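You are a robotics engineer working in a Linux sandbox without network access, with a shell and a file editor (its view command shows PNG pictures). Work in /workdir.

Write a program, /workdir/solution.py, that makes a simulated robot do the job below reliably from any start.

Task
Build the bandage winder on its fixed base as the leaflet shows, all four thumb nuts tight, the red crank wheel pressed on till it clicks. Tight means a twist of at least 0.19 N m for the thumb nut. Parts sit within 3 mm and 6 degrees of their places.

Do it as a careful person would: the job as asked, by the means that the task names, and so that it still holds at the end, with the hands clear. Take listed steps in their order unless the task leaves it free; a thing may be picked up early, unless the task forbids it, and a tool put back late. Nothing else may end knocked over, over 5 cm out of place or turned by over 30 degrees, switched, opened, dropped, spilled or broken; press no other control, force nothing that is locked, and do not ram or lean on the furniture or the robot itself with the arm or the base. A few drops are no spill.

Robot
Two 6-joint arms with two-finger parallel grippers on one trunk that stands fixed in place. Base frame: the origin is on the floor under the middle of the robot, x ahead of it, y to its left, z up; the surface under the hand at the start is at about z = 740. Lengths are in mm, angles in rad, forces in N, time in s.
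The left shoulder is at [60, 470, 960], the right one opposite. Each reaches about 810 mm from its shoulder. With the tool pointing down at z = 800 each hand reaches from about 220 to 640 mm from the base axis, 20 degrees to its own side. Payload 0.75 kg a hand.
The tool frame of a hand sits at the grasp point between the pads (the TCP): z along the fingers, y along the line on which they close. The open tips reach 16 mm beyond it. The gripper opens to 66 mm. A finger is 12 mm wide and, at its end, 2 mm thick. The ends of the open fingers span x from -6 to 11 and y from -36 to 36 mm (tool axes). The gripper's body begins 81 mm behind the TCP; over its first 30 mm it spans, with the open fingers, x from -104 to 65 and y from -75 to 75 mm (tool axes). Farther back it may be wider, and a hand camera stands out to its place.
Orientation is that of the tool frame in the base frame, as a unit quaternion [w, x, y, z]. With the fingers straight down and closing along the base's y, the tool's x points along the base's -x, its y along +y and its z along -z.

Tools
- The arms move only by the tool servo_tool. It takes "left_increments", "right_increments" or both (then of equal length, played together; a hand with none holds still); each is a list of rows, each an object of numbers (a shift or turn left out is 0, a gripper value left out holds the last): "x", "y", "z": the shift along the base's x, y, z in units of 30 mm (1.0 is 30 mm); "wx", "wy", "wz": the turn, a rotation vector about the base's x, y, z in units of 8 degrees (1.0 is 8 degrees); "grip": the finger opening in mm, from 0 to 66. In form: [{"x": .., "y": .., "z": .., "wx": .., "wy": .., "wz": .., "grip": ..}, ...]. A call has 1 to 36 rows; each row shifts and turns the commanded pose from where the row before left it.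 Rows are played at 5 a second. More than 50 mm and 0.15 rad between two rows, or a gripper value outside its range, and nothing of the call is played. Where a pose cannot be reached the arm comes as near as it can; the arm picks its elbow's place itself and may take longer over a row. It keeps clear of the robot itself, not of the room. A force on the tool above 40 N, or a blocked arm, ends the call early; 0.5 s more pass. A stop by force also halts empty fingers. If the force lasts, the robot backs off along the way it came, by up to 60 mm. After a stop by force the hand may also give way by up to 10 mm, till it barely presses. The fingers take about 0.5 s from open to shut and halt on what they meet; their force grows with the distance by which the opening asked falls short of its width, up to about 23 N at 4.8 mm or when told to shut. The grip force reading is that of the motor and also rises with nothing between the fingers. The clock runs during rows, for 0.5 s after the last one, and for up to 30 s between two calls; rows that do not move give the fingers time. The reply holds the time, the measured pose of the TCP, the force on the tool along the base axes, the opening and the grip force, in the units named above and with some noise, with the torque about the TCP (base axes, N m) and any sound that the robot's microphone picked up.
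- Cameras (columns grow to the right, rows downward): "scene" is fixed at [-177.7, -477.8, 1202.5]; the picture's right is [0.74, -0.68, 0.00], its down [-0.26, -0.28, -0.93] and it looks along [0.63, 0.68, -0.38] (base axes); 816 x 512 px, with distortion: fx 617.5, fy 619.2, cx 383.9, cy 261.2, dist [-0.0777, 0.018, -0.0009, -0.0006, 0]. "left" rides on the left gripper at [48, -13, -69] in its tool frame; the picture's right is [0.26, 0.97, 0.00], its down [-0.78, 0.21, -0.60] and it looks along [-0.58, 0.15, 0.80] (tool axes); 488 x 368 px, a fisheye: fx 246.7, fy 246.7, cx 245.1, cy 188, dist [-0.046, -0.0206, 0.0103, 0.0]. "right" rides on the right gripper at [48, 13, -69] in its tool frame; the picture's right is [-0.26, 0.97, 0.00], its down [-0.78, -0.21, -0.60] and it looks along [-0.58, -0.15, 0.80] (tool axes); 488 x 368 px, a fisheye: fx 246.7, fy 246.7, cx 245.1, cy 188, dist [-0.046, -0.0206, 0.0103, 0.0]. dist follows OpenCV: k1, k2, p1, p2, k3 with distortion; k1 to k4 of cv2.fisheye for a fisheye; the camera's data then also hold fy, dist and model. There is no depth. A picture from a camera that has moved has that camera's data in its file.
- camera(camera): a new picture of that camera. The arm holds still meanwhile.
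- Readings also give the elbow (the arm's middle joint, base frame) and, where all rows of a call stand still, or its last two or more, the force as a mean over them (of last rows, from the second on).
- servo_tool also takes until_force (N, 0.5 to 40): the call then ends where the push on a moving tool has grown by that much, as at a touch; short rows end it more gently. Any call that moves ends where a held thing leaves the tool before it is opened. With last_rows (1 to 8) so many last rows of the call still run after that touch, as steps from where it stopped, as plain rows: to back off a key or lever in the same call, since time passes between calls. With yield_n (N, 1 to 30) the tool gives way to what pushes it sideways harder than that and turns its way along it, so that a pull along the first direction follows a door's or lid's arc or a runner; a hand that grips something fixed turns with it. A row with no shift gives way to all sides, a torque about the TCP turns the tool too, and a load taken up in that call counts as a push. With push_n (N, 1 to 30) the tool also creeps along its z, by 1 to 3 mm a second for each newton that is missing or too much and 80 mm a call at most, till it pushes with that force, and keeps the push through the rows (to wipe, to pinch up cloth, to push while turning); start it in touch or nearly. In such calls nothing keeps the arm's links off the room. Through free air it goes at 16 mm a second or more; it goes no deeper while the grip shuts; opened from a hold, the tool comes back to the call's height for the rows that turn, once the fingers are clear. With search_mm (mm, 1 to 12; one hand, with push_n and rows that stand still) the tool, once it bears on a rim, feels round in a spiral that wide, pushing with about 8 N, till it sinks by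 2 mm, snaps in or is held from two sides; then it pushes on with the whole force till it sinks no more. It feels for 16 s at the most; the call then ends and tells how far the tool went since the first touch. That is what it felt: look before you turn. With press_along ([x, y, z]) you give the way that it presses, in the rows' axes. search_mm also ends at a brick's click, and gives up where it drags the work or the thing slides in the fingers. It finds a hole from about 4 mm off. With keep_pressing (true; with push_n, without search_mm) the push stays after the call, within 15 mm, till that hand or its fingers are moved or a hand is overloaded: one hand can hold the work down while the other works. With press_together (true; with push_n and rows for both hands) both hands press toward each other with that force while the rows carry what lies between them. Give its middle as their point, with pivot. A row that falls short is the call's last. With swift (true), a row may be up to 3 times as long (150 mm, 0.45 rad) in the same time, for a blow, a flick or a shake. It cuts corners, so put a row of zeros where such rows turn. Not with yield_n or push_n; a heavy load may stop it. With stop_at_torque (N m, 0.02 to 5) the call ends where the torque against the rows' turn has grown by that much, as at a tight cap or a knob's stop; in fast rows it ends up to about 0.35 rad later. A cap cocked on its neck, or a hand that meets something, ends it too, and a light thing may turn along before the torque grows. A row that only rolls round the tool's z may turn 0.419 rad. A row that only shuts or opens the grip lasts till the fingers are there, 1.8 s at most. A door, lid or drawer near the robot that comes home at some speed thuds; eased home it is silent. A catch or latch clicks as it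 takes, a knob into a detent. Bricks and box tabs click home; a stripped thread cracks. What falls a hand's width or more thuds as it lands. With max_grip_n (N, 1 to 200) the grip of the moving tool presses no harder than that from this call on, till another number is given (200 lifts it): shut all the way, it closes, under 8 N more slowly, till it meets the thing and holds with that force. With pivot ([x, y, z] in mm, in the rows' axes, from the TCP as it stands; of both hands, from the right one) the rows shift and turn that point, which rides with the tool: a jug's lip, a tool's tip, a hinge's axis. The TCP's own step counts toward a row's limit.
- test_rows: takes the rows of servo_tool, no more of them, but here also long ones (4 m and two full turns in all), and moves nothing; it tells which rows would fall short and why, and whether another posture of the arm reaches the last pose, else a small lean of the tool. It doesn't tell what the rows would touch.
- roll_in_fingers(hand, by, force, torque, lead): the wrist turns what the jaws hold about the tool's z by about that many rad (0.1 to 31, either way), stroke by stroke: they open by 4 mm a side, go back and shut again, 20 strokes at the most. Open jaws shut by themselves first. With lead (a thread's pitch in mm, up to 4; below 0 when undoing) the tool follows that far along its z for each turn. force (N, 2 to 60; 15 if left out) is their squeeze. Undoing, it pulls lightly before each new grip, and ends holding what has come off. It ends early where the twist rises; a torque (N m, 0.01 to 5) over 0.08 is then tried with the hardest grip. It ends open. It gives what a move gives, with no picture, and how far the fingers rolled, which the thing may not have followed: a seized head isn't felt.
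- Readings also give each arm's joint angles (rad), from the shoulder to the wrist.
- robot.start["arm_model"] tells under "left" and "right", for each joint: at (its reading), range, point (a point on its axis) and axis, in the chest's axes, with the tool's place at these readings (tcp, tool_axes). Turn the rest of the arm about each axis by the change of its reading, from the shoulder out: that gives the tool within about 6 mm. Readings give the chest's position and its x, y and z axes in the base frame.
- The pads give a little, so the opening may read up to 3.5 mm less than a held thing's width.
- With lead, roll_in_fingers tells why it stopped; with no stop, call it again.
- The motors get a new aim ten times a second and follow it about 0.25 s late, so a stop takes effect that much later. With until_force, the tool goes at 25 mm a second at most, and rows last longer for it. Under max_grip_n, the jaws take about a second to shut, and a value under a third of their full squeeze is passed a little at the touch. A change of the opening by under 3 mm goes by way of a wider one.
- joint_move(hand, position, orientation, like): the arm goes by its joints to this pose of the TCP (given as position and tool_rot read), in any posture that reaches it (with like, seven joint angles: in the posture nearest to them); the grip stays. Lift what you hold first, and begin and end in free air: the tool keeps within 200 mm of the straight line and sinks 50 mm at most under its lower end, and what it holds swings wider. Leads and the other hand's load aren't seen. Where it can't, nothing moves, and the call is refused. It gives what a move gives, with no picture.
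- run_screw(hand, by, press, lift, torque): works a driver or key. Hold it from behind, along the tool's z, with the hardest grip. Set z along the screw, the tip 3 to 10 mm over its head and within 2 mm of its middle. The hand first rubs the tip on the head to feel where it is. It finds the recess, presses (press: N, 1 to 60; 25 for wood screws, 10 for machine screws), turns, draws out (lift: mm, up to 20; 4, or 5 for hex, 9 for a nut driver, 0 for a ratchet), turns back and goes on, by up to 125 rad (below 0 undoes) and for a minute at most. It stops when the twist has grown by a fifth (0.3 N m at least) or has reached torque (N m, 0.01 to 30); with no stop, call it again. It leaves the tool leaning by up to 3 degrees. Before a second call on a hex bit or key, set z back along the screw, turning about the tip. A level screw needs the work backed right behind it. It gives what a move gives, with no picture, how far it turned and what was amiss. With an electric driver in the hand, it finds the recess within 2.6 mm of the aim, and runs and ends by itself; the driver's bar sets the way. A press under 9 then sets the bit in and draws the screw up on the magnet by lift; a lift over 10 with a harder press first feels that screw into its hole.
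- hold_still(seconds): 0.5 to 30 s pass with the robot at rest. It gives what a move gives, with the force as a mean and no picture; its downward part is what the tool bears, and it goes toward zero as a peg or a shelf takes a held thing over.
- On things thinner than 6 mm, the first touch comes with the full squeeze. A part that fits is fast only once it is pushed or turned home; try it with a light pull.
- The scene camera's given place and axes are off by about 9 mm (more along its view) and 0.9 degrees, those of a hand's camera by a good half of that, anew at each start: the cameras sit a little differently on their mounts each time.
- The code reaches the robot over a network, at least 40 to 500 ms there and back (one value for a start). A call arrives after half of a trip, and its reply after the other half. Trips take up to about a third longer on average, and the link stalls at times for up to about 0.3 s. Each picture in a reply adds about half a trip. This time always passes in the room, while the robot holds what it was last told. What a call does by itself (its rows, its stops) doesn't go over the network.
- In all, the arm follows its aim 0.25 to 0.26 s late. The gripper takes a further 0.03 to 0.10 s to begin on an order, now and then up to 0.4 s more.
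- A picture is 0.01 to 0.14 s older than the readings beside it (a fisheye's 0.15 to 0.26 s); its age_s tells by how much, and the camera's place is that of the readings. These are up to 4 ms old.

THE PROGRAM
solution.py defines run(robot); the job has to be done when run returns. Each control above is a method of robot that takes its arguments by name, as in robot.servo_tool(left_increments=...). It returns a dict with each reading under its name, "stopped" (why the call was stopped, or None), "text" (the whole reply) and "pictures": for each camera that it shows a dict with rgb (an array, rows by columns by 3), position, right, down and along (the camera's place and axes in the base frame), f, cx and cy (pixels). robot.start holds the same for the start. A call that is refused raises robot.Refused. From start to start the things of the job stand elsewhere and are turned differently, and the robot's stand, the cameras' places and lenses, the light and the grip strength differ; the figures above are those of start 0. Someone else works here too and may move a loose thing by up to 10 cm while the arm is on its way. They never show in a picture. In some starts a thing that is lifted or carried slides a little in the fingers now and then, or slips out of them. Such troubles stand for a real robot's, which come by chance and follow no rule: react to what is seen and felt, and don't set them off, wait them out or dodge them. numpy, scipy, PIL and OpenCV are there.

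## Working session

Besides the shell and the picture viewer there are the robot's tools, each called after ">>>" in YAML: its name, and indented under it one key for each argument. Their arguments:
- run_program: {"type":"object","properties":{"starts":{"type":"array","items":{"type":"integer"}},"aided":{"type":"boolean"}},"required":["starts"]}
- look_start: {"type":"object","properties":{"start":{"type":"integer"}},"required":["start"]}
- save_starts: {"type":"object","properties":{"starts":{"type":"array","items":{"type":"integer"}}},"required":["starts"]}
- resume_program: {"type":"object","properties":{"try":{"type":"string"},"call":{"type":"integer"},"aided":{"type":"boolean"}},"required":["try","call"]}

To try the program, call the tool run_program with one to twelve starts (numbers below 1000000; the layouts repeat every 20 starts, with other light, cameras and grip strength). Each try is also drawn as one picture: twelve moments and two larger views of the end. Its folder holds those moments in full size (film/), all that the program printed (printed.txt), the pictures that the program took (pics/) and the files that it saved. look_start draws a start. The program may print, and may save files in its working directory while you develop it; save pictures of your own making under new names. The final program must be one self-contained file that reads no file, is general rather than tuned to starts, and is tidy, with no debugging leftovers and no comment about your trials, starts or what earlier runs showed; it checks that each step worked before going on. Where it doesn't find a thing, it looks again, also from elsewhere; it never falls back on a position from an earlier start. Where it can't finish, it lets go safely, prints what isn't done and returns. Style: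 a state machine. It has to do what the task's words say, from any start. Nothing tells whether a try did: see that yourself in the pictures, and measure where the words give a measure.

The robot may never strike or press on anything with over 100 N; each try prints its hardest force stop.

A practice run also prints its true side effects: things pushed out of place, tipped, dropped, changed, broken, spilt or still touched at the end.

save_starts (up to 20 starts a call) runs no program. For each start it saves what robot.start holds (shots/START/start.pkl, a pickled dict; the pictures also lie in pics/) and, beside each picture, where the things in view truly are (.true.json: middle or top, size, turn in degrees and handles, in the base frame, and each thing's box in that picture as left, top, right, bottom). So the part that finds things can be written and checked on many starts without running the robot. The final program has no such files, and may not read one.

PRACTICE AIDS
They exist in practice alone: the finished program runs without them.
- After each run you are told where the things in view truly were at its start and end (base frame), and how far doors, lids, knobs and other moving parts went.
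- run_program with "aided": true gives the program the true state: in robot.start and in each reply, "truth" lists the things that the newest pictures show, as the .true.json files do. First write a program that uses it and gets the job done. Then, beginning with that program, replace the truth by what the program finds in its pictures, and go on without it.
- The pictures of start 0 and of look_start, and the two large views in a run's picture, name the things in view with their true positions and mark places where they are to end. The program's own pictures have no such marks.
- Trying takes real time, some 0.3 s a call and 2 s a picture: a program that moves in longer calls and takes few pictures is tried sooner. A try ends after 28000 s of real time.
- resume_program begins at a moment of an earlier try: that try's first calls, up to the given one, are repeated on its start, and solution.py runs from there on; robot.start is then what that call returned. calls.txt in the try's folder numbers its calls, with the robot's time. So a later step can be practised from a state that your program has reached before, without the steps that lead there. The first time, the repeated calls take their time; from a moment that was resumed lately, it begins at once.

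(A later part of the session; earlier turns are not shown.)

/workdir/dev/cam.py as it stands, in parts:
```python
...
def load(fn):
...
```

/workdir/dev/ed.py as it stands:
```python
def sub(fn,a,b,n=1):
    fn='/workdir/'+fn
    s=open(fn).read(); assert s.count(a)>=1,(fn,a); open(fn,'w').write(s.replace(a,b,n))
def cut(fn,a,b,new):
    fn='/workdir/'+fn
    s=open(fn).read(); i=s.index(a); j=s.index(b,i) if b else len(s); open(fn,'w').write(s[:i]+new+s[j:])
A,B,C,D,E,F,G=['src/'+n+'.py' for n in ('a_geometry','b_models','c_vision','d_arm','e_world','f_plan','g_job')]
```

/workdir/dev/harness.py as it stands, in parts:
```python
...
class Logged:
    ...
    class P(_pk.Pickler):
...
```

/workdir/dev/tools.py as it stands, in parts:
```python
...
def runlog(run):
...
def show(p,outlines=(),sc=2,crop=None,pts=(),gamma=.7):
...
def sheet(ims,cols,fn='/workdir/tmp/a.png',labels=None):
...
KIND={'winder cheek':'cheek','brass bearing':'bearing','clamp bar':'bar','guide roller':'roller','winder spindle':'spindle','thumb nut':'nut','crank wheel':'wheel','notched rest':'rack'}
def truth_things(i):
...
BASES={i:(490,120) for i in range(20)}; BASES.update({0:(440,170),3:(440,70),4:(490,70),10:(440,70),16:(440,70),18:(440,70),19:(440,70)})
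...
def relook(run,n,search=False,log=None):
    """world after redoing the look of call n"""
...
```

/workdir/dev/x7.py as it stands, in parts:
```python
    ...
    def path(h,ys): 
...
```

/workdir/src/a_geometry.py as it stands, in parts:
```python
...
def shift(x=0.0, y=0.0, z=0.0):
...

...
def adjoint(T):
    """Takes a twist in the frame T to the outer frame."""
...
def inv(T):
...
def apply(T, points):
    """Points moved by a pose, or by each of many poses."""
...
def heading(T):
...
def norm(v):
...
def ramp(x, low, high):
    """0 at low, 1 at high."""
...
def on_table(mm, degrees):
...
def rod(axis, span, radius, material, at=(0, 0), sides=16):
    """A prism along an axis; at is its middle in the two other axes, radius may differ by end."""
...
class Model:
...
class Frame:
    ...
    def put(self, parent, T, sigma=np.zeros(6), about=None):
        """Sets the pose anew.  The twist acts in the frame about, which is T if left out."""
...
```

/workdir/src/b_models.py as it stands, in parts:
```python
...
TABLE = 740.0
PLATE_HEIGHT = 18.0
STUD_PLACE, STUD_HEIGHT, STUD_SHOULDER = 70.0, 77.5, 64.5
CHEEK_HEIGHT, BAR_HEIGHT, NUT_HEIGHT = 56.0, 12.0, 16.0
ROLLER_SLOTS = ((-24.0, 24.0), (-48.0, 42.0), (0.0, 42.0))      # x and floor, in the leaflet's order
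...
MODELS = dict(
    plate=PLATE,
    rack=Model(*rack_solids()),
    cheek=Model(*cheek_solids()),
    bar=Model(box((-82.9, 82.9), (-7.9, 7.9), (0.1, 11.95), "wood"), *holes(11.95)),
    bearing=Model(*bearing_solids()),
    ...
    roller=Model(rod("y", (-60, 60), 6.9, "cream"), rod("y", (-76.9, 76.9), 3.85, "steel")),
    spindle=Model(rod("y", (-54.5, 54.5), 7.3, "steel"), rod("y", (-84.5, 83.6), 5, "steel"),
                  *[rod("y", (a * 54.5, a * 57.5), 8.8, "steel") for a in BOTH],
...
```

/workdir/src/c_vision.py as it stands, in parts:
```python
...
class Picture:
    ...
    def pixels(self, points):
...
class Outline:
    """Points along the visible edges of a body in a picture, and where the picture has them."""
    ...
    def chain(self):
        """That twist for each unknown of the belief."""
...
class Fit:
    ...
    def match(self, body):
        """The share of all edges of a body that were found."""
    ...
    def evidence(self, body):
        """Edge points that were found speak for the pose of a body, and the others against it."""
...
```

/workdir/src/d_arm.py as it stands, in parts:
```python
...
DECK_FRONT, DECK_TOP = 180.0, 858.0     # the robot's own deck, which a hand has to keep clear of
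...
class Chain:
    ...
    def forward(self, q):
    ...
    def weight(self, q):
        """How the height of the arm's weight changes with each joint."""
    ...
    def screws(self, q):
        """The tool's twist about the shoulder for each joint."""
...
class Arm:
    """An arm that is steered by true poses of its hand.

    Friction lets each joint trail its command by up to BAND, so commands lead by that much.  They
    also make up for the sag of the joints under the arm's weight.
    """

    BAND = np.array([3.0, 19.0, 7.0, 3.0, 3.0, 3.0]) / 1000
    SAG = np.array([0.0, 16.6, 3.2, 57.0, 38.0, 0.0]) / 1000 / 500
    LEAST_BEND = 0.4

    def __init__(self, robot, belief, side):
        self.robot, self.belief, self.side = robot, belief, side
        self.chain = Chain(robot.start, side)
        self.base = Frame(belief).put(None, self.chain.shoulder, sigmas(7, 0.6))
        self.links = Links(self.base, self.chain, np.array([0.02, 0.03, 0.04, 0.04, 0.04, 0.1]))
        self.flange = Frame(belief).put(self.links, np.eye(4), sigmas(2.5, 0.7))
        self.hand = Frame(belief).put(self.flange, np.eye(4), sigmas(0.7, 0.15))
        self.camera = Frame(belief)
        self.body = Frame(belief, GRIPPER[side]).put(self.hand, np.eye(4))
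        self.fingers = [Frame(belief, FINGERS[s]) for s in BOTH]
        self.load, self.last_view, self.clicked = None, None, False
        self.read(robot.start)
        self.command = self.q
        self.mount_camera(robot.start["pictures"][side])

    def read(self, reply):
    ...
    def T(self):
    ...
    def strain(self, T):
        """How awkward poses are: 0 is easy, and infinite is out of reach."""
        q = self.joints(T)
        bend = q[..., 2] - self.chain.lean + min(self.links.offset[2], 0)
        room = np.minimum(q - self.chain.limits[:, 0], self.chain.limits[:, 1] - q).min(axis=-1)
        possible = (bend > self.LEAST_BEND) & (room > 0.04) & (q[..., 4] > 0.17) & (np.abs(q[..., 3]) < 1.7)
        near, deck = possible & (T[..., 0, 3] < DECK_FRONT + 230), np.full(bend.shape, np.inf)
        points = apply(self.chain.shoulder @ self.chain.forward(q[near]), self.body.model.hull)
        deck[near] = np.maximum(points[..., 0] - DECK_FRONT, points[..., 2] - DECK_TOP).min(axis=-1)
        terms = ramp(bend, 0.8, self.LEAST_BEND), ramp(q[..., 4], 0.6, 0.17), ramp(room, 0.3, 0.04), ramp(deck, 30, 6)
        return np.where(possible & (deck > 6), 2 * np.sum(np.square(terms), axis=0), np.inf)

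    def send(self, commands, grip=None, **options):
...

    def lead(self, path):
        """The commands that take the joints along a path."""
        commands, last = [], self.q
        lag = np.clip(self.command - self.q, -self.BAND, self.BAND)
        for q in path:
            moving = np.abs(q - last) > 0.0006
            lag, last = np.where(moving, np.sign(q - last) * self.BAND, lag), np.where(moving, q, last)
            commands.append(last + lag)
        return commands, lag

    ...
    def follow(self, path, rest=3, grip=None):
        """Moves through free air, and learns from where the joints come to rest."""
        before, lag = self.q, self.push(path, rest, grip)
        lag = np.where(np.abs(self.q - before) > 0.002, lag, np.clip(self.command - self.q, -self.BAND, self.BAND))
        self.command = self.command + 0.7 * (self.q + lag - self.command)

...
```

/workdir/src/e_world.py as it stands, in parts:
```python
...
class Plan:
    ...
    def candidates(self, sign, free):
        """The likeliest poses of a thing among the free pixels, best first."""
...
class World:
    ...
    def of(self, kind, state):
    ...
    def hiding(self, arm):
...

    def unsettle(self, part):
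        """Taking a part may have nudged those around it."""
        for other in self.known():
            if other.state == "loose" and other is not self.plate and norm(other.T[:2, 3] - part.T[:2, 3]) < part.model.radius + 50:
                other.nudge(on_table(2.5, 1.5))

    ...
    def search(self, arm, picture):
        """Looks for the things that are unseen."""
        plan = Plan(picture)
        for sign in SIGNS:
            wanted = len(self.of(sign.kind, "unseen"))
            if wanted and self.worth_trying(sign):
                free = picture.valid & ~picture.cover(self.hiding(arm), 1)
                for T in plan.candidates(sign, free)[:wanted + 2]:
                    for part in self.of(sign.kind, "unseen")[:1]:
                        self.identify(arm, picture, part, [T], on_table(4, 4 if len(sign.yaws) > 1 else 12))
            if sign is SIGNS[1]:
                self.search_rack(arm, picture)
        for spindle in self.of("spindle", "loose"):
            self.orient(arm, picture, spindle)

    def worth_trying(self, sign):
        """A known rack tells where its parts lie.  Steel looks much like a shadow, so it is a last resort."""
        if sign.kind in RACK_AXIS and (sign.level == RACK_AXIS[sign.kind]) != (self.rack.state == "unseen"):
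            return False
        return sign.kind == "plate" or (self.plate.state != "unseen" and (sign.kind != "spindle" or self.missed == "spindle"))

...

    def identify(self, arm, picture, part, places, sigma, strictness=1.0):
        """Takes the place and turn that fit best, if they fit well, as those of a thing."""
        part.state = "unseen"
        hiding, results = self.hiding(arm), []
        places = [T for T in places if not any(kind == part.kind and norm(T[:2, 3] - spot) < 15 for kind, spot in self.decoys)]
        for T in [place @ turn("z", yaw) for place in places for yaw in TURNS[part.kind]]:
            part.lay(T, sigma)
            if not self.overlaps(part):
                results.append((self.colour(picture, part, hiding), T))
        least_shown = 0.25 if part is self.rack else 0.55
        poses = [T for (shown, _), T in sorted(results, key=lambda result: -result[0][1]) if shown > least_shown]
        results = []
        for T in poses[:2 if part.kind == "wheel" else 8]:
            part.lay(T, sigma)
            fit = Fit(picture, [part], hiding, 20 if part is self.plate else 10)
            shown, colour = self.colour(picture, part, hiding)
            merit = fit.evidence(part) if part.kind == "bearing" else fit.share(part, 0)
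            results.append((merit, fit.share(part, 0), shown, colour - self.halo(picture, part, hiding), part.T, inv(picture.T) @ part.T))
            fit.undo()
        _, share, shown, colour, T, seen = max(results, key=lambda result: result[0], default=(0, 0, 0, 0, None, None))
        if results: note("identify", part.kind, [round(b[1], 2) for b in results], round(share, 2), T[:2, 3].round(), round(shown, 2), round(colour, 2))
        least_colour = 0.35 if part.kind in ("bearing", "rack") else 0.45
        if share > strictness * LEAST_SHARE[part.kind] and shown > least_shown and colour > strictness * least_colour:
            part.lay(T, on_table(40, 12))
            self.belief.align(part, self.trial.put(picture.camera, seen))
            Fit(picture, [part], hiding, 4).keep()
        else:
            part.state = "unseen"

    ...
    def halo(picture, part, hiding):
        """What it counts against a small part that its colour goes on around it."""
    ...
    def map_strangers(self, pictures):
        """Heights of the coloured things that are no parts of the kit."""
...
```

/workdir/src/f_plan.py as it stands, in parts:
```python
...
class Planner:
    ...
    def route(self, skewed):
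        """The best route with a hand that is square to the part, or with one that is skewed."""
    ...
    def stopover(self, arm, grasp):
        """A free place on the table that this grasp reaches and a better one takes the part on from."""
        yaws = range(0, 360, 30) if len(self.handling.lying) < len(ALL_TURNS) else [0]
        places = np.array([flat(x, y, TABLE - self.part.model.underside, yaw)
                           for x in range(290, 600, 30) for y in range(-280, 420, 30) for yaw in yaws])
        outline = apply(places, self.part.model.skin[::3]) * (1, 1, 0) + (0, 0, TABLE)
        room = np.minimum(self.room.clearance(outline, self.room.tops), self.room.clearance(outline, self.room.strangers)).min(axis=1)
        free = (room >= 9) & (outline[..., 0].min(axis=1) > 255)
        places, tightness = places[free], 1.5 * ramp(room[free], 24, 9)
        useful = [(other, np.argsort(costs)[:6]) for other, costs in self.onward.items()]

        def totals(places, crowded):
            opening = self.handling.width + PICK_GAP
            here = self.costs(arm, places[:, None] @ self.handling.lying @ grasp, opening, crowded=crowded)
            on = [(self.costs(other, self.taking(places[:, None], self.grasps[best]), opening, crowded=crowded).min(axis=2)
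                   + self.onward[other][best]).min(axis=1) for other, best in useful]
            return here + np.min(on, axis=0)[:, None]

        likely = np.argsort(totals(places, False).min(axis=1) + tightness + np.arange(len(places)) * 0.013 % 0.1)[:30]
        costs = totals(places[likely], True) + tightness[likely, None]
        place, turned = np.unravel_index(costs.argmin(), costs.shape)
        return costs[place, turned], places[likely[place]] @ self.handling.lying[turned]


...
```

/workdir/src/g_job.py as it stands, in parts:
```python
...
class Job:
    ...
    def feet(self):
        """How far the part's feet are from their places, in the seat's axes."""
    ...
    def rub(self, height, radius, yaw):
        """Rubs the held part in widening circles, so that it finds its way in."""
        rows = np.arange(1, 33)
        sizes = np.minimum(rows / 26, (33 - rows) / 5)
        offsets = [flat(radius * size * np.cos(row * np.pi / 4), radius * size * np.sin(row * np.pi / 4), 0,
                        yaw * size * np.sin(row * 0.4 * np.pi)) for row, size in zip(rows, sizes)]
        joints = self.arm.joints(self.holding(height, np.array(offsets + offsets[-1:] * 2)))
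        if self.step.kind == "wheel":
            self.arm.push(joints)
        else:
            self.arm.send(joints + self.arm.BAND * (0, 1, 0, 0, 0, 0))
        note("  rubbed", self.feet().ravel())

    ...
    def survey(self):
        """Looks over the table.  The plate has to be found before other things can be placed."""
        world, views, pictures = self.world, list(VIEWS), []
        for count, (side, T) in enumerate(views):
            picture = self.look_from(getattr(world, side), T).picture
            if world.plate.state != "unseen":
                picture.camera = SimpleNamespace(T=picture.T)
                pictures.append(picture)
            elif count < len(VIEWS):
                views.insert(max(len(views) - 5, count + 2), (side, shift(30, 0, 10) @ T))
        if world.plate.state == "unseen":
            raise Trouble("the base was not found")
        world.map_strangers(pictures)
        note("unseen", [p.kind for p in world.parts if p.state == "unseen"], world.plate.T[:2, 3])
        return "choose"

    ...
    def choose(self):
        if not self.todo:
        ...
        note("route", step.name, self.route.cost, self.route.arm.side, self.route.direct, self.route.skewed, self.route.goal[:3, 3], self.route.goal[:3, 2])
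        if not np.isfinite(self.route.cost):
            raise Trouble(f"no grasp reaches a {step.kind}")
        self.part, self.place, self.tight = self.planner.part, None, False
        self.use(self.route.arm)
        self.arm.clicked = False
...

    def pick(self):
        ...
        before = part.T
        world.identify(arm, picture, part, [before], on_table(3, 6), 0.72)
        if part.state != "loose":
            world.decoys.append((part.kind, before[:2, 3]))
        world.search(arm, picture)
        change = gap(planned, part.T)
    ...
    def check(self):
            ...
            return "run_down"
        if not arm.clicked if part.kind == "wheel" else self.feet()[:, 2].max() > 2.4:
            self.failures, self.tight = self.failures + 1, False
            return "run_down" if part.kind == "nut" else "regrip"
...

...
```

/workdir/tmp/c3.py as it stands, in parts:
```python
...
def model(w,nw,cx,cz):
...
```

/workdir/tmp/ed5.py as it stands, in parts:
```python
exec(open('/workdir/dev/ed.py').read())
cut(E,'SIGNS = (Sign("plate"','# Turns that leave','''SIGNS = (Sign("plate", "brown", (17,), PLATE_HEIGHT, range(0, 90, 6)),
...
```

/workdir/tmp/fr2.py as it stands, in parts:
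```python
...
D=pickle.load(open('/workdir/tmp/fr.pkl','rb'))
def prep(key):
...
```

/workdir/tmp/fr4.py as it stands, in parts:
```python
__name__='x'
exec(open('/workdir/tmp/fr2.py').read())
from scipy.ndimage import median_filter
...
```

View /workdir/tmp/a.png

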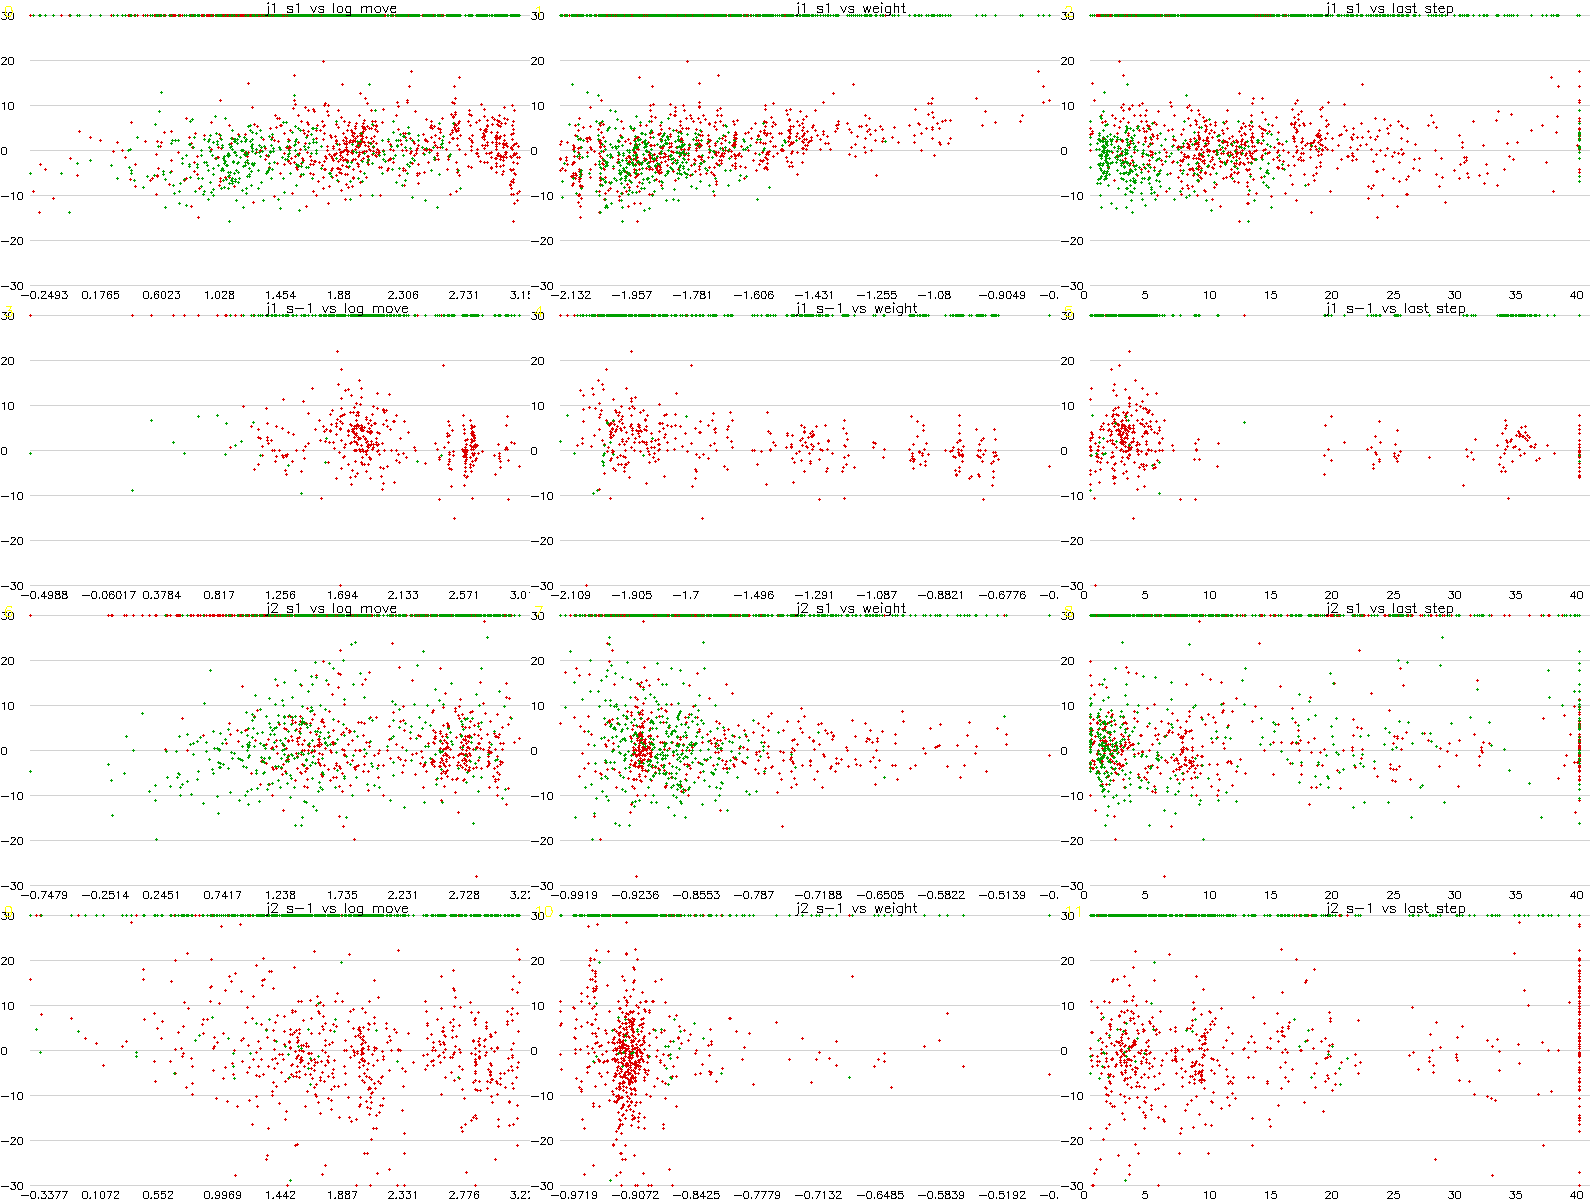

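```bash
cd /workdir; cat > tmp/fr5.py <<'E'
__name__='x'
exec(open('/workdir/tmp/fr2.py').read())
# sequences of free-air calls, linearised
S={}
for key in D:
    ch,_=prep(key); notes=open(f'/workdir/runs/018_start{key[0]}/notes.txt').read()
    hov={int(x) for x in re.findall(r'\[(\d+)\]   hover',notes)}; seq=[]
    rec=D[key][1]
    for i,r in enumerate(rec):
        if r['size']<1e-4 or r['rest']<2: continue
        back=i>0 and rec[i-1]['gf']>5 and r['gf']<5 and abs(r['c'][-1,5]-r['c'][0,5])>.3
        kind='hover' if r['n'] in hov else 'back' if back else 'move' if r['cam'] and len(r['c'])<33 else None
        if kind:
            J=adjoint(inv(shift(*ch.forward(r['q1'])[:3,3])))@ch.screws(r['q1'])
            seq.append(dict(kind=kind,n=r['n'],c=r['c'],w=r['wt']/500,q0=r['q0'],q1=r['q1'],J=J,Ji=inv(J),load=r['gf']>5))
    if len(seq)>30: S[key]=seq
def sim(seq,sag,b0,b1,g,g2=0):
    off=np.zeros(6); loc=np.zeros(6); E=[]
    for r in seq:
        c=r['c']-sag*r['w']/1000+r['Ji']@(off+loc); b=(b0+b1*np.abs(r['w']))/1000; q=r['q0']
        for ck,bk in zip(c,b): q=np.clip(q,ck-bk,ck+bk)
        e=r['q1']-q; E.append(r['J']@e)
        lag=c[-1]-r['q1']; moved_=np.abs(r['q1']-r['q0'])>.002
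        want=np.where(moved_,np.clip((c[-1]-q)*1.0,-b[-1],b[-1]),np.clip(lag,-b[-1],b[-1]))
        d=r['J']@(want-lag); off=off+g*d; loc=.5*loc+g2*d
    return np.array(E)
def report(name,*p):
    E=np.vstack([sim(s,*p) for s in S.values()]); K=np.array([r['kind'] for s in S.values() for r in s])
    print(name,' | '.join(f"{k} xy {np.percentile(np.hypot(*E[K==k,:2].T),[50,90]).round(2)} z {np.percentile(abs(E[K==k,2]),[50,90,99]).round(2)}" for k in('hover','move','back')))
if len(sys.argv)==1:
    sag=Arm.SAG*5e5; z=np.zeros(6)
    for g in (.7,.5,.3,.15): report(f'old g{g}',sag,Arm.BAND*1000,z,g)
    b0=np.array([1.8,4,4.5,2.5,2,3]); b1=np.array([0,9,0,0,0,0])
    for g in (.7,.5,.3,.15): report(f'new g{g}',sag,b0,b1,g)
    def loss(p): 
        E=np.vstack([sim(s,np.r_[0,p[0:4],0],p[4:10],np.r_[0,p[10],0,0,0,0],p[11]) for s in S.values()]); return np.r_[(E*[1,1,.7,100,100,100]).ravel()]
    f=least_squares(loss,np.r_[sag[1:5],b0,9,.3],loss='soft_l1',f_scale=1.,diff_step=1e-2,max_nfev=12); p=f.x; print(p)
    report('fit',np.r_[0,p[0:4],0],p[4:10],np.r_[0,p[10],0,0,0,0],p[11])
E
time OMP_NUM_THREADS=1 python tmp/fr5.py
```

```text
old g0.7 hover xy [0.97 1.85] z [0.99 3.17 4.57] | move xy [1.11 2.24] z [1.36 4.07 7.06] | back xy [0.72 1.41] z [0.46 1.32 4.11]
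old g0.5 hover xy [0.93 1.76] z [1.05 3.2  4.67] | move xy [1.05 2.1 ] z [1.33 3.85 6.46] | back xy [0.67 1.36] z [0.49 1.33 3.83]
old g0.3 hover xy [0.9  1.78] z [1.21 3.19 5.31] | move xy [0.99 2.05] z [1.32 3.64 6.33] | back xy [0.74 1.37] z [0.58 1.55 3.76]
old g0.15 hover xy [0.96 1.74] z [1.31 3.4  6.56] | move xy [1.   2.05] z [1.36 3.51 6.08] | back xy [0.89 1.74] z [0.96 2.16 4.1 ]
new g0.7 hover xy [1.   1.77] z [0.87 2.34 4.  ] | move xy [1.11 2.26] z [1.14 3.52 6.14] | back xy [0.74 1.36] z [0.46 1.22 3.09]
new g0.5 hover xy [1.02 1.73] z [0.86 2.23 4.24] | move xy [1.04 2.12] z [1.11 3.38 5.65] | back xy [0.7  1.32] z [0.47 1.3  2.72]
new g0.3 hover xy [0.99 1.77] z [0.96 2.38 4.73] | move xy [1.   2.02] z [1.12 3.19 5.25] | back xy [0.76 1.37] z [0.54 1.4  3.  ]
new g0.15 hover xy [1.01 1.8 ] z [1.   2.63 5.85] | move xy [1.   2.01] z [1.1  3.13 5.32] | back xy [0.92 1.71] z [0.74 1.78 3.45]
[15.49  7.54 44.22 14.83  2.19  8.27  6.15  1.47  2.66  2.57  7.04  0.32]
fit hover xy [0.87 1.6 ] z [0.83 2.41 4.75] | move xy [0.88 1.82] z [0.93 2.87 5.33] | back xy [0.71 1.32] z [0.5  1.41 3.13]
real	1m14.564s
user	1m11.882s
sys	0m0.493s
```

```bash
cd /workdir; cat > tmp/wl.py <<'E'
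exec(open('/workdir/dev/tools.py').read())
for run,look,n in (('018_start4',970,971),('018_start10',943,944),('018_start10',947,948)):
    log=runlog(run); w,a,f=relook(run,look,False,log); a.read(log[n][2]); P=apply(inv(w.plate.T)@a.T,a.body.model.points); print(run,P[P[:,1].argmax()],w.plate.T[:3,3],heading(w.plate.T))
E
OMP_NUM_THREADS=1 python tmp/wl.py; grep -h "seen loose" runs/018_start*/notes.txt | awk '{v=$NF; gsub(/\]/,"",v); if(v=="") v=$(NF-1); if (v>20||v<-20) print}' | head -30
```

```text
018_start4 [-220.1   583.47  285.3 ] [493.36  71.46 758.  ] 0.2509016933820368
018_start10 [-17.82 577.75 325.24] [442.69  78.78 758.  ] 0.7693666571381987
018_start10 [-24.89 577.8  361.55] [442.69  78.78 758.  ] 0.7687750947651355
[25]   seen loose [-0.15 -0.11  0.    0.    0.   -0.01]
[98]   seen loose [ 0.24  0.18  0.    0.    0.   -0.15]
[122]   seen loose [ 0.4   0.64  0.    0.    0.   -0.03]
[145]   seen loose [-0.2  -0.16  0.    0.    0.   -0.33]
[185]   seen loose [ 0.02 -0.02  0.    0.    0.   -0.18]
[24]   seen loose [ 0.09  0.01  0.    0.    0.   -0.02]
[66]   seen loose [ 0.06  0.02  0.    0.    0.   -0.07]
[130]   seen loose [-0.19  0.26  0.    0.    0.   -0.25]
[175]   seen loose [ 0.03 -0.    0.    0.    0.   -0.08]
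[242]   seen loose [-0.08  0.01  0.    0.    0.   -0.06]
[298]   seen loose [ 0.15 -0.19  0.    0.    0.   -0.05]
[487]   seen loose [ 0.41  0.27  0.    0.    0.   -0.03]
[625]   seen loose [ 0.16  0.31  0.    0.    0.   -0.07]
[25]   seen loose [ 0.19 -0.01  0.    0.    0.   -0.06]
[94]   seen loose [-0.19 -0.13  0.    0.    0.   -0.45]
[115]   seen loose [ 0.54  0.15  0.    0.    0.   -0.29]
[135]   seen loose [-0.05 -0.07  0.    0.    0.   -0.04]
[155]   seen loose [ 0.   -0.05  0.    0.    0.   -0.04]
[177]   seen loose [ 0.08  0.03  0.    0.    0.   -0.27]
[242]   seen loose [ 0.04  0.15  0.    0.    0.   -0.08]
[265]   seen loose [ 0.24  0.32  0.    0.    0.   -0.07]
[289]   seen loose [ 0.21 -0.11  0.    0.    0.   -0.69]
[523]   seen loose [-0.11 -0.05  0.    0.    0.   -0.23]
[755]   seen loose [-0.    0.12  0.    0.    0.   -0.84]
[41]   seen loose [ 0.01 -0.07  0.    0.    0.   -0.19]
[83]   seen loose [-0.09  0.13  0.    0.    0.   -0.02]
[111]   seen loose [ 0.02  0.08  0.    0.    0.   -0.11]
[153]   seen loose [-0.6  -0.14  0.    0.    0.   -0.18]
[214]   seen loose [ 0.03  0.39  0.    0.    0.   -0.04]
[256]   seen loose [-0.23  0.13  0.    0.    0.   -0.16]
```

```bash
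cd /workdir; python - <<'E'
exec(open('/workdir/dev/ed.py').read())
# friction
cut(D,'''    Friction lets each joint trail''','''    LEAST_BEND''','''    Friction lets each joint trail its command by a band that grows with its load, so commands lead
    by that much.  They also make up for the sag of the joints under the arm's weight.
    """

    BAND = np.array([2.2, 8.3, 6.0, 1.7, 2.6, 2.6]) / 1000
    BINDING = np.array([0.0, 7.0, 0.0, 0.0, 0.0, 0.0]) / 1000 / 500
    SAG = np.array([0.0, 15.5, 7.5, 44.0, 15.0, 0.0]) / 1000 / 500
''')
sub(D,'''        lag = np.clip(self.command - self.q, -self.BAND, self.BAND)
        for q in path:
            moving = np.abs(q - last) > 0.0006
            lag, last = np.where(moving, np.sign(q - last) * self.BAND, lag), np.where(moving, q, last)
''','''        lag = self.lag()
        for q, band in zip(path, self.band(path)):
            moving = np.abs(q - last) > 0.0006
            lag, last = np.where(moving, np.sign(q - last) * band, lag), np.where(moving, q, last)
''')
sub(D,'''    def lead(self, path):''','''    def band(self, q):
        return self.BAND + self.BINDING * np.abs(self.chain.weight(q))

    def lag(self):
        return np.clip(self.command - self.q, -self.band(self.q), self.band(self.q))

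    def lead(self, path):''')
sub(D,'''lag, np.clip(self.command - self.q, -self.BAND, self.BAND))
        self.command = self.command + 0.7 *''','''lag, self.lag())
        self.command = self.command + 0.4 *''')
sub(G,"joints + self.arm.BAND * (0, 1, 0, 0, 0, 0)","joints + self.arm.band(joints) * (0, 1, 0, 0, 0, 0)")
# bench
sub(B,'''PLATE_HEIGHT = 18.0
''','''PLATE_HEIGHT = 18.0
BENCH_FRONT, LEAFLET, WALL = -255.0, 170.0, 577.0       # from the plate, which is fixed to the bench: x, x and y
''')
sub(D,"self.load, self.last_view, self.clicked = None, None, False","self.load, self.last_view, self.clicked, self.wall = None, None, False, np.inf")
sub(D,'''        near, deck = possible & (T[..., 0, 3] < DECK_FRONT + 230), np.full(bend.shape, np.inf)
        points = apply(self.chain.shoulder @ self.chain.forward(q[near]), self.body.model.hull)
        deck[near] = np.maximum(points[..., 0] - DECK_FRONT, points[..., 2] - DECK_TOP).min(axis=-1)
        terms = ramp(bend, 0.8, self.LEAST_BEND), ramp(q[..., 4], 0.6, 0.17), ramp(room, 0.3, 0.04), ramp(deck, 30, 6)
        return np.where(possible & (deck > 6), 2 * np.sum(np.square(terms), axis=0), np.inf)
''','''        near = possible & ((T[..., 0, 3] < DECK_FRONT + 230) | (T[..., 1, 3] > self.wall - 250))
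        x, y, z = np.moveaxis(apply(self.chain.shoulder @ self.chain.forward(q[near]), self.body.model.hull), -1, 0)
        clear = np.full(bend.shape, np.inf)
        clear[near] = np.minimum(np.maximum(x - DECK_FRONT, z - DECK_TOP), self.wall - 20 - y).min(axis=-1)
        terms = ramp(bend, 0.8, self.LEAST_BEND), ramp(q[..., 4], 0.6, 0.17), ramp(room, 0.3, 0.04), ramp(clear, 30, 6)
        return np.where(possible & (clear > 6), 2 * np.sum(np.square(terms), axis=0), np.inf)
''')
sub(G,'''        world.map_strangers(pictures)
''','''        world.map_strangers(pictures)
        world.left.wall = world.plate.T[1, 3] + WALL
''')
sub(E,'''                for T in plan.candidates(sign, free)[:wanted + 2]:
''','''                for T in list(filter(self.on_bench, plan.candidates(sign, free)))[:wanted + 2]:
''')
sub(E,'''    def worth_trying(self, sign):''','''    def on_bench(self, T):
        x, y, _ = (T - self.plate.T)[:3, 3]
        return self.plate.state == "unseen" or (x > BENCH_FRONT + 8 and y < WALL - 20)

    def worth_trying(self, sign):''')
sub(F,'''        free = (room >= 9) & (outline[..., 0].min(axis=1) > 255)
''','''        ahead = outline[..., 0] - self.world.plate.T[0, 3]
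        free = (room >= 9) & np.all((ahead > BENCH_FRONT + 20) & (ahead < LEAFLET - 20) & (outline[..., 0] > 255), axis=1)
''')
# identify from near by
sub(E,'''    def identify(self, arm, picture, part, places, sigma, strictness=1.0):
        """Takes the place and turn that fit best, if they fit well, as those of a thing."""''','''    def identify(self, arm, picture, part, places, sigma, strictness=1.0):
        """Takes the place and turn that fit best, if they fit well, as those of a thing.

        A strictness under 1 is for a thing that was seen there before.
        """''')
sub(E,"least_shown = 0.25 if part is self.rack else 0.55","least_shown = 0.25 if part is self.rack or strictness < 1 else 0.55")
sub(E,'''            results.append((merit, fit.share(part, 0), shown, colour - self.halo(picture, part, hiding), part.T, inv(picture.T) @ part.T))
''','''            share = fit.share(part, 0)
            colour -= self.halo(picture, part, hiding) * (1 if strictness == 1 else ramp(share, 0.8, 0.5))
            results.append((merit, share, shown, colour, part.T, inv(picture.T) @ part.T))
''')
sub(E,'''            merit = fit.evidence(part) if part.kind == "bearing" else fit.share(part, 0)
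            share = fit.share(part, 0)
''','''            share = fit.share(part, 0)
            merit = fit.evidence(part) if part.kind == "bearing" else share
''')
sub(G,"world.identify(arm, picture, part, [before], on_table(3, 6), 0.72)","world.identify(arm, picture, part, [before], on_table(3, 6), max(0.7 - 0.1 * self.failures, 0.3))")
sub(B,'rod("y", (-54.5, 54.5), 7.3, "steel")','rod("y", (-54.5, 54.5), 6.85, "steel")')
sub(G,'''        if not np.isfinite(self.route.cost):
''','''        if not np.isfinite(self.route.cost):
            for planner in planners:
                world.dismiss(planner.part)
''')
sub(G,'''        if part.state != "loose":
            world.decoys.append((part.kind, before[:2, 3]))
''','''        if part.state != "loose":
            world.dismiss(part.put(None, before))
''')
sub(E,'''    def unsettle(self, part):''','''    def dismiss(self, part):
        """What was taken for a part is passed over until a search has found nothing better."""
        part.state = "unseen"
        self.decoys.append((part.kind, part.T[:2, 3]))

    def unsettle(self, part):''')
# seated check
sub(G,'''        if not arm.clicked if part.kind == "wheel" else self.feet()[:, 2].max() > 2.4:
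''','''        short = 0.6 * self.feet()[:, 2].mean() + 0.4 * self.feet()[:, 2].max()
        if not arm.clicked if part.kind == "wheel" else short > min(2.2 + 0.6 * self.failures, 4):
''')
E
grep -n "identify spindle" runs/018_start0/notes.txt | head -12; OMP_NUM_THREADS=1 python - <<'E'
exec(open('/workdir/dev/tools.py').read())
import re
for i in range(12):
    run=f'018_start{i}'; notes=open(f'/workdir/runs/{run}/notes.txt').read()
    m=re.search(r'\[(\d+)\] STATE pick spindle',notes)
    if not m: continue
    log=runlog(run); n=int(m.group(1))+1
    while log[n][0]!='camera': n+=1
    out=[]
    for r in (7.3,6.85,6.5):
        MODELS['spindle']=Model(rod("y", (-54.5, 54.5), r, "steel"),*MODELS['spindle'].solids[1:])
        w,a,f=relook(run,n,False,log); sp=w.of('spindle','loose')[0]; out.append((round(f.match(sp),2),round(f.share(sp,0),2)))
    print(i,n,out)
E
```

```text
19:[5] identify spindle [0.73, 0.03, 0.14, 0.0] 0.73 [473. 388.] 0.97 0.97
275:[209] identify spindle [0.26] 0.26 [470. 383.] 0.83 0.66
276:[209] identify spindle [0.1, 0.0, 0.0, 0.0] 0.1 [391. 379.] 0.71 0.17
280:[212] identify spindle [0.12, 0.0, 0.04, 0.05, 0.0] 0.12 [391. 378.] 0.78 0.17
283:[214] identify spindle [0.02, 0.13, 0.04, 0.02, 0.0] 0.13 [391. 378.] 0.93 0.18
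284:[214] identify spindle [0.0] 0.0 [212. 428.] 1.0 0.72
285:[214] identify spindle [0.0] 0.0 [188. 432.] 1.0 0.78
286:[217] identify spindle [0.02, 0.0, 0.08, 0.0, 0.04] 0.08 [351. 378.] 0.95 0.17
287:[217] identify spindle [0.27] 0.27 [783. 288.] 0.88 0.76
288:[217] identify spindle [0.36] 0.36 [360. 454.] 0.58 0.64
289:[219] identify spindle [0.21, 0.03, 0.15, 0.0] 0.21 [433. 382.] 1.0 0.55
290:[219] identify spindle [0.0] 0.0 [278. 570.] 0.92 0.64
0 209 [(0.0, 0.0), (0.0, 0.0), (0.0, 0.0)]
1 219 [(0.69, 0.64), (0.76, 0.61), (0.79, 0.52)]
3 198 [(0.76, 0.73), (0.55, 0.46), (0.55, 0.44)]
4 233 [(0.63, 0.61), (0.52, 0.48), (0.47, 0.43)]
6 235 [(0.71, 0.71), (0.59, 0.54), (0.7, 0.52)]
7 228 [(0.56, 0.54), (0.37, 0.31), (0.34, 0.28)]
9 244 [(0.65, 0.62), (0.63, 0.59), (0.44, 0.37)]
10 199 [(0.78, 0.63), (0.63, 0.58), (0.77, 0.64)]
11 214 [(0.87, 0.86), (0.71, 0.67), (0.82, 0.62)]
```

```bash
cd /workdir; sed -i 's/rod("y", (-54.5, 54.5), 6.85, "steel")/rod("y", (-54.5, 54.5), 7.3, "steel")/' src/b_models.py; OMP_NUM_THREADS=1 python - <<'E'
exec(open('/workdir/dev/tools.py').read())
ims=[];lab=[]
for i,n in ((0,209),(7,228),(11,214)):
    run=f'018_start{i}'; log=runlog(run); w,a,f=relook(run,n,False,log); sp=[p for p in w.parts if p.kind=='spindle'][0]; p=f.picture
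    px=p.pixels(apply(sp.T,sp.model.points)); x0,y0=np.maximum(px.min(0)-10,0).astype(int); x1,y1=(px.max(0)+10).astype(int); cx,cy=(x0+x1)//2,(y0+y1)//2
    crop=(cx-70,max(cy-130,0),cx+70,max(cy-130,0)+260) if y1-y0>x1-x0 else (cx-130,cy-70,cx+130,cy+70)
    ims+=[show(p,sc=2.2,crop=crop),show(p,[Outline(p,sp,w.hiding(a)).search(2)],sc=2.2,crop=crop)]; lab+=[i,i]
sheet(ims,6,labels=lab)
E
```

```text
(no output)
```

View /workdir/tmp/a.png

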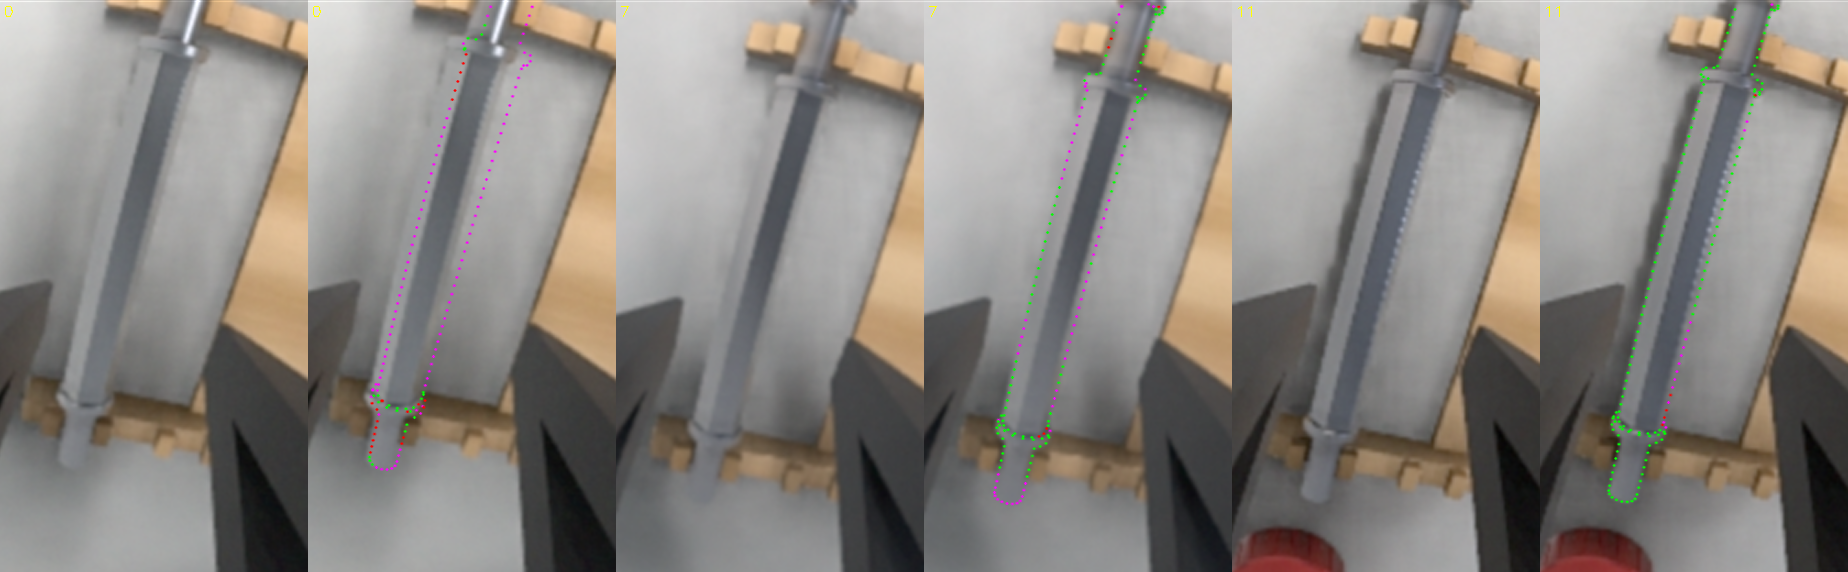

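```bash
cd /workdir; cat > tmp/mv.py <<'E'
exec(open('/workdir/dev/tools.py').read())
for d in sorted(glob.glob('/workdir/runs/01[5-8]_start*')):
    run=os.path.basename(d)
    if not os.path.exists(d+'/log.pkl'): continue
    i=int(run.split('start')[1]); T0=[(t['name'],np.array(t['centre'])) for t in truth_things(i)]; f=open(d+'/log.pkl','rb'); n=-1; seen=[]; out=[]; last={}
    while True:
        try: name,k,o=pickle.load(f)
        except Exception: break
        n+=1
        if n==0 and k.get('base'): break
        if o.get('stopped') and 'left the tool' in o['stopped']:
            s='left' if 'left_increments' in k else 'right'; out.append(f"SLIP call {n} t {o['time']} z {o[s+'_position'][2]}")
        for t in o.get('truth',[]):
            c=np.array(t['centre'])
            if t['name'] not in KIND or c[2]-t['size'][2]/2>756 or abs(c[0]-BASES[i][0])<100 and abs(c[1]-BASES[i][1])<125: continue
            if all(norm((c-b)[:2])>25 for a,b in T0+seen if a==t['name']):
                seen.append((t['name'],c)); hands=min(norm(np.array(o[s+'_position'])-c) for s in('left','right')) if 'left_position' in o else -1
                out.append(f"{t['name'].split()[-1]}@{n} {c.round()} h{t['size'][2]}")
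    if n>0: print(run,n,out)
E
OMP_NUM_THREADS=1 python tmp/mv.py | cut -c1-420
```

```text
016_start0 217 ['rest@13 [408. 383. 751.] h22.0', 'bar@93 [288.  25. 751.] h12.0', 'bar@155 [589. 411. 755.] h12.0']
016_start1 311 ['rest@6 [540. 345. 751.] h22.0', 'cheek@33 [315. -14. 776.] h56.0', 'cheek@72 [346. 377. 776.] h56.0', 'bearing@104 [448. 281. 750.] h20.0', 'wheel@193 [285. -44. 769.] h44.0', 'wheel@235 [333. -85. 766.] h44.0', 'wheel@236 [266. -75. 766.] h44.0']
016_start11 248 ['cheek@33 [355. -44. 775.] h56.0', 'cheek@74 [356. 405. 773.] h56.0', 'bar@117 [387. -46. 753.] h12.0', 'nut@149 [362. 112. 748.] h16.0']
016_start12 252 ['bar@78 [323. -36. 752.] h12.0']
016_start14 182 ['cheek@34 [290. -97. 775.] h56.0', 'bar@123 [351. -36. 754.] h12.0', 'bar@170 [682. -67. 746.] h12.0']
016_start15 449 ['cheek@63 [319. 104. 774.] h56.0', 'bearing@111 [319.  44. 755.] h20.0', 'bearing@262 [320. 254. 757.] h20.0', 'wheel@339 [317. -16. 772.] h44.0']
016_start18 104 ['cheek@35 [348. -70. 775.] h56.0', 'SLIP call 75 t 217.4 z 932.8', 'SLIP call 104 t 286.5 z 935.9', 'cheek@104 [317. -89. 756.] h56.0']
016_start19 367 ['bar@85 [ 498. -280.  752.] h12.0', 'bar@123 [ 527. -221.  750.] h12.0', 'nut@151 [240.   1. 748.] h16.0']
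016_start4 391 ['rest@6 [552. 343. 751.] h22.0', 'cheek@34 [ 288. -100.  775.] h56.0', 'wheel@192 [290.  79. 769.] h44.0']
016_start8 531 ['cheek@33 [300.  81. 775.] h56.0', 'cheek@72 [358. 171. 775.] h56.0', 'SLIP call 113 t 329.2 z 808.2', 'cheek@154 [ 299. -278.  775.] h56.0', 'bearing@219 [297.  50. 759.] h20.0', 'wheel@281 [298.  53. 770.] h44.0']
017_start0 139 ['rest@13 [408. 383. 751.] h22.0', 'cheek@33 [347.  -9. 775.] h56.0']
017_start1 174 ['rest@6 [540. 345. 751.] h22.0', 'cheek@33 [316. -13. 776.] h56.0', 'bar@110 [287. -14. 754.] h12.0']
017_start10 221 []
017_start11 114 ['cheek@33 [355. -15. 774.] h56.0']
017_start13 133 ['rest@6 [585. 352. 751.] h22.0', 'cheek@33 [378. -11. 775.] h56.0', 'bar@106 [ 597. -233.  746.] h12.0', 'bar@122 [379. -11. 755.] h12.0']
017_start17 33 []
017_start2 152 ['bar@94 [292. -10. 753.] h12.0']
017_start3 338 ['cheek@140 [323. 286. 774.] h56.0', 'bar@215 [295.  22. 754.] h12.0']
017_start4 207 ['rest@6 [552. 343. 751.] h22.0', 'cheek@104 [ 527. -281.  774.] h56.0']
017_start5 162 ['rest@6 [516. 372. 751.] h22.0', 'cheek@35 [324. -40. 774.] h56.0', 'bar@110 [322. -40. 750.] h12.0']
017_start6 32 ['SLIP call 32 t 100.7 z 928.5', 'cheek@32 [413. -61. 768.] h56.0']
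017_start9 150 ['cheek@33 [294. 111. 770.] h56.0']
018_start0 255 ['rest@13 [408. 383. 751.] h22.0', 'cheek@60 [348.  -7. 777.] h56.0']
018_start1 1006 ['rest@6 [540. 345. 751.] h22.0', 'cheek@33 [316.  -9. 776.] h56.0', 'cheek@76 [346. 350. 776.] h56.0', 'bar@251 [318. -10. 755.] h12.0', 'bar@291 [287. -39. 755.] h12.0', 'nut@795 [287.  -9. 756.] h16.0']
018_start10 977 ['bar@235 [285. -77. 754.] h12.0', 'nut@532 [287. -17. 759.] h16.0']
018_start11 1129 ['cheek@33 [356. -15. 773.] h56.0', 'cheek@76 [354. 225. 775.] h56.0', 'bar@247 [356. -12. 755.] h12.0', 'bar@290 [357. -45. 754.] h12.0', 'SLIP call 305 t 805.9 z 895.0', 'nut@641 [ 421. -230.  748.] h16.0', 'nut@911 [296. -15. 755.] h16.0']
018_start2 233 []
018_start3 1364 ['bar@237 [295.  51. 754.] h12.0', 'nut@316 [ 415. -129.  752.] h16.0']
018_start4 1120 ['rest@6 [552. 343. 751.] h22.0', 'cheek@33 [ 286. -101.  775.] h56.0', 'nut@486 [ 514. -375.  748.] h16.0', 'nut@501 [316. -10. 754.] h16.0']
018_start5 273 ['rest@6 [516. 372. 751.] h22.0', 'cheek@35 [323. -40. 774.] h56.0', 'cheek@77 [321. 410. 776.] h56.0']
018_start6 1073 ['cheek@35 [321. -12. 775.] h56.0', 'cheek@77 [292.  78. 775.] h56.0', 'bearing@181 [306. 278. 750.] h20.0', 'bar@269 [292. -11. 755.] h12.0', 'bar@310 [322. -11. 755.] h12.0', 'nut@806 [293. -11. 755.] h16.0', 'wheel@1042 [291. -10. 772.] h44.0']
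018_start7 1421 ['rest@6 [551. 392. 751.] h22.0', 'cheek@33 [360. -11. 775.] h56.0', 'cheek@78 [360. -38. 776.] h56.0', 'bar@262 [329. -41. 752.] h12.0', 'bar@311 [298.  17. 746.] h12.0', 'bar@330 [298. 114. 753.] h12.0']
018_start8 391 ['cheek@30 [ 512. -112.  748.] h56.0', 'SLIP call 31 t 96.1 z 826.1', 'cheek@47 [299.  83. 775.] h56.0']
018_start9 1098 ['cheek@33 [294. 113. 776.] h56.0', 'SLIP call 198 t 553.5 z 793.9', 'bearing@212 [322.  51. 756.] h20.0']
```

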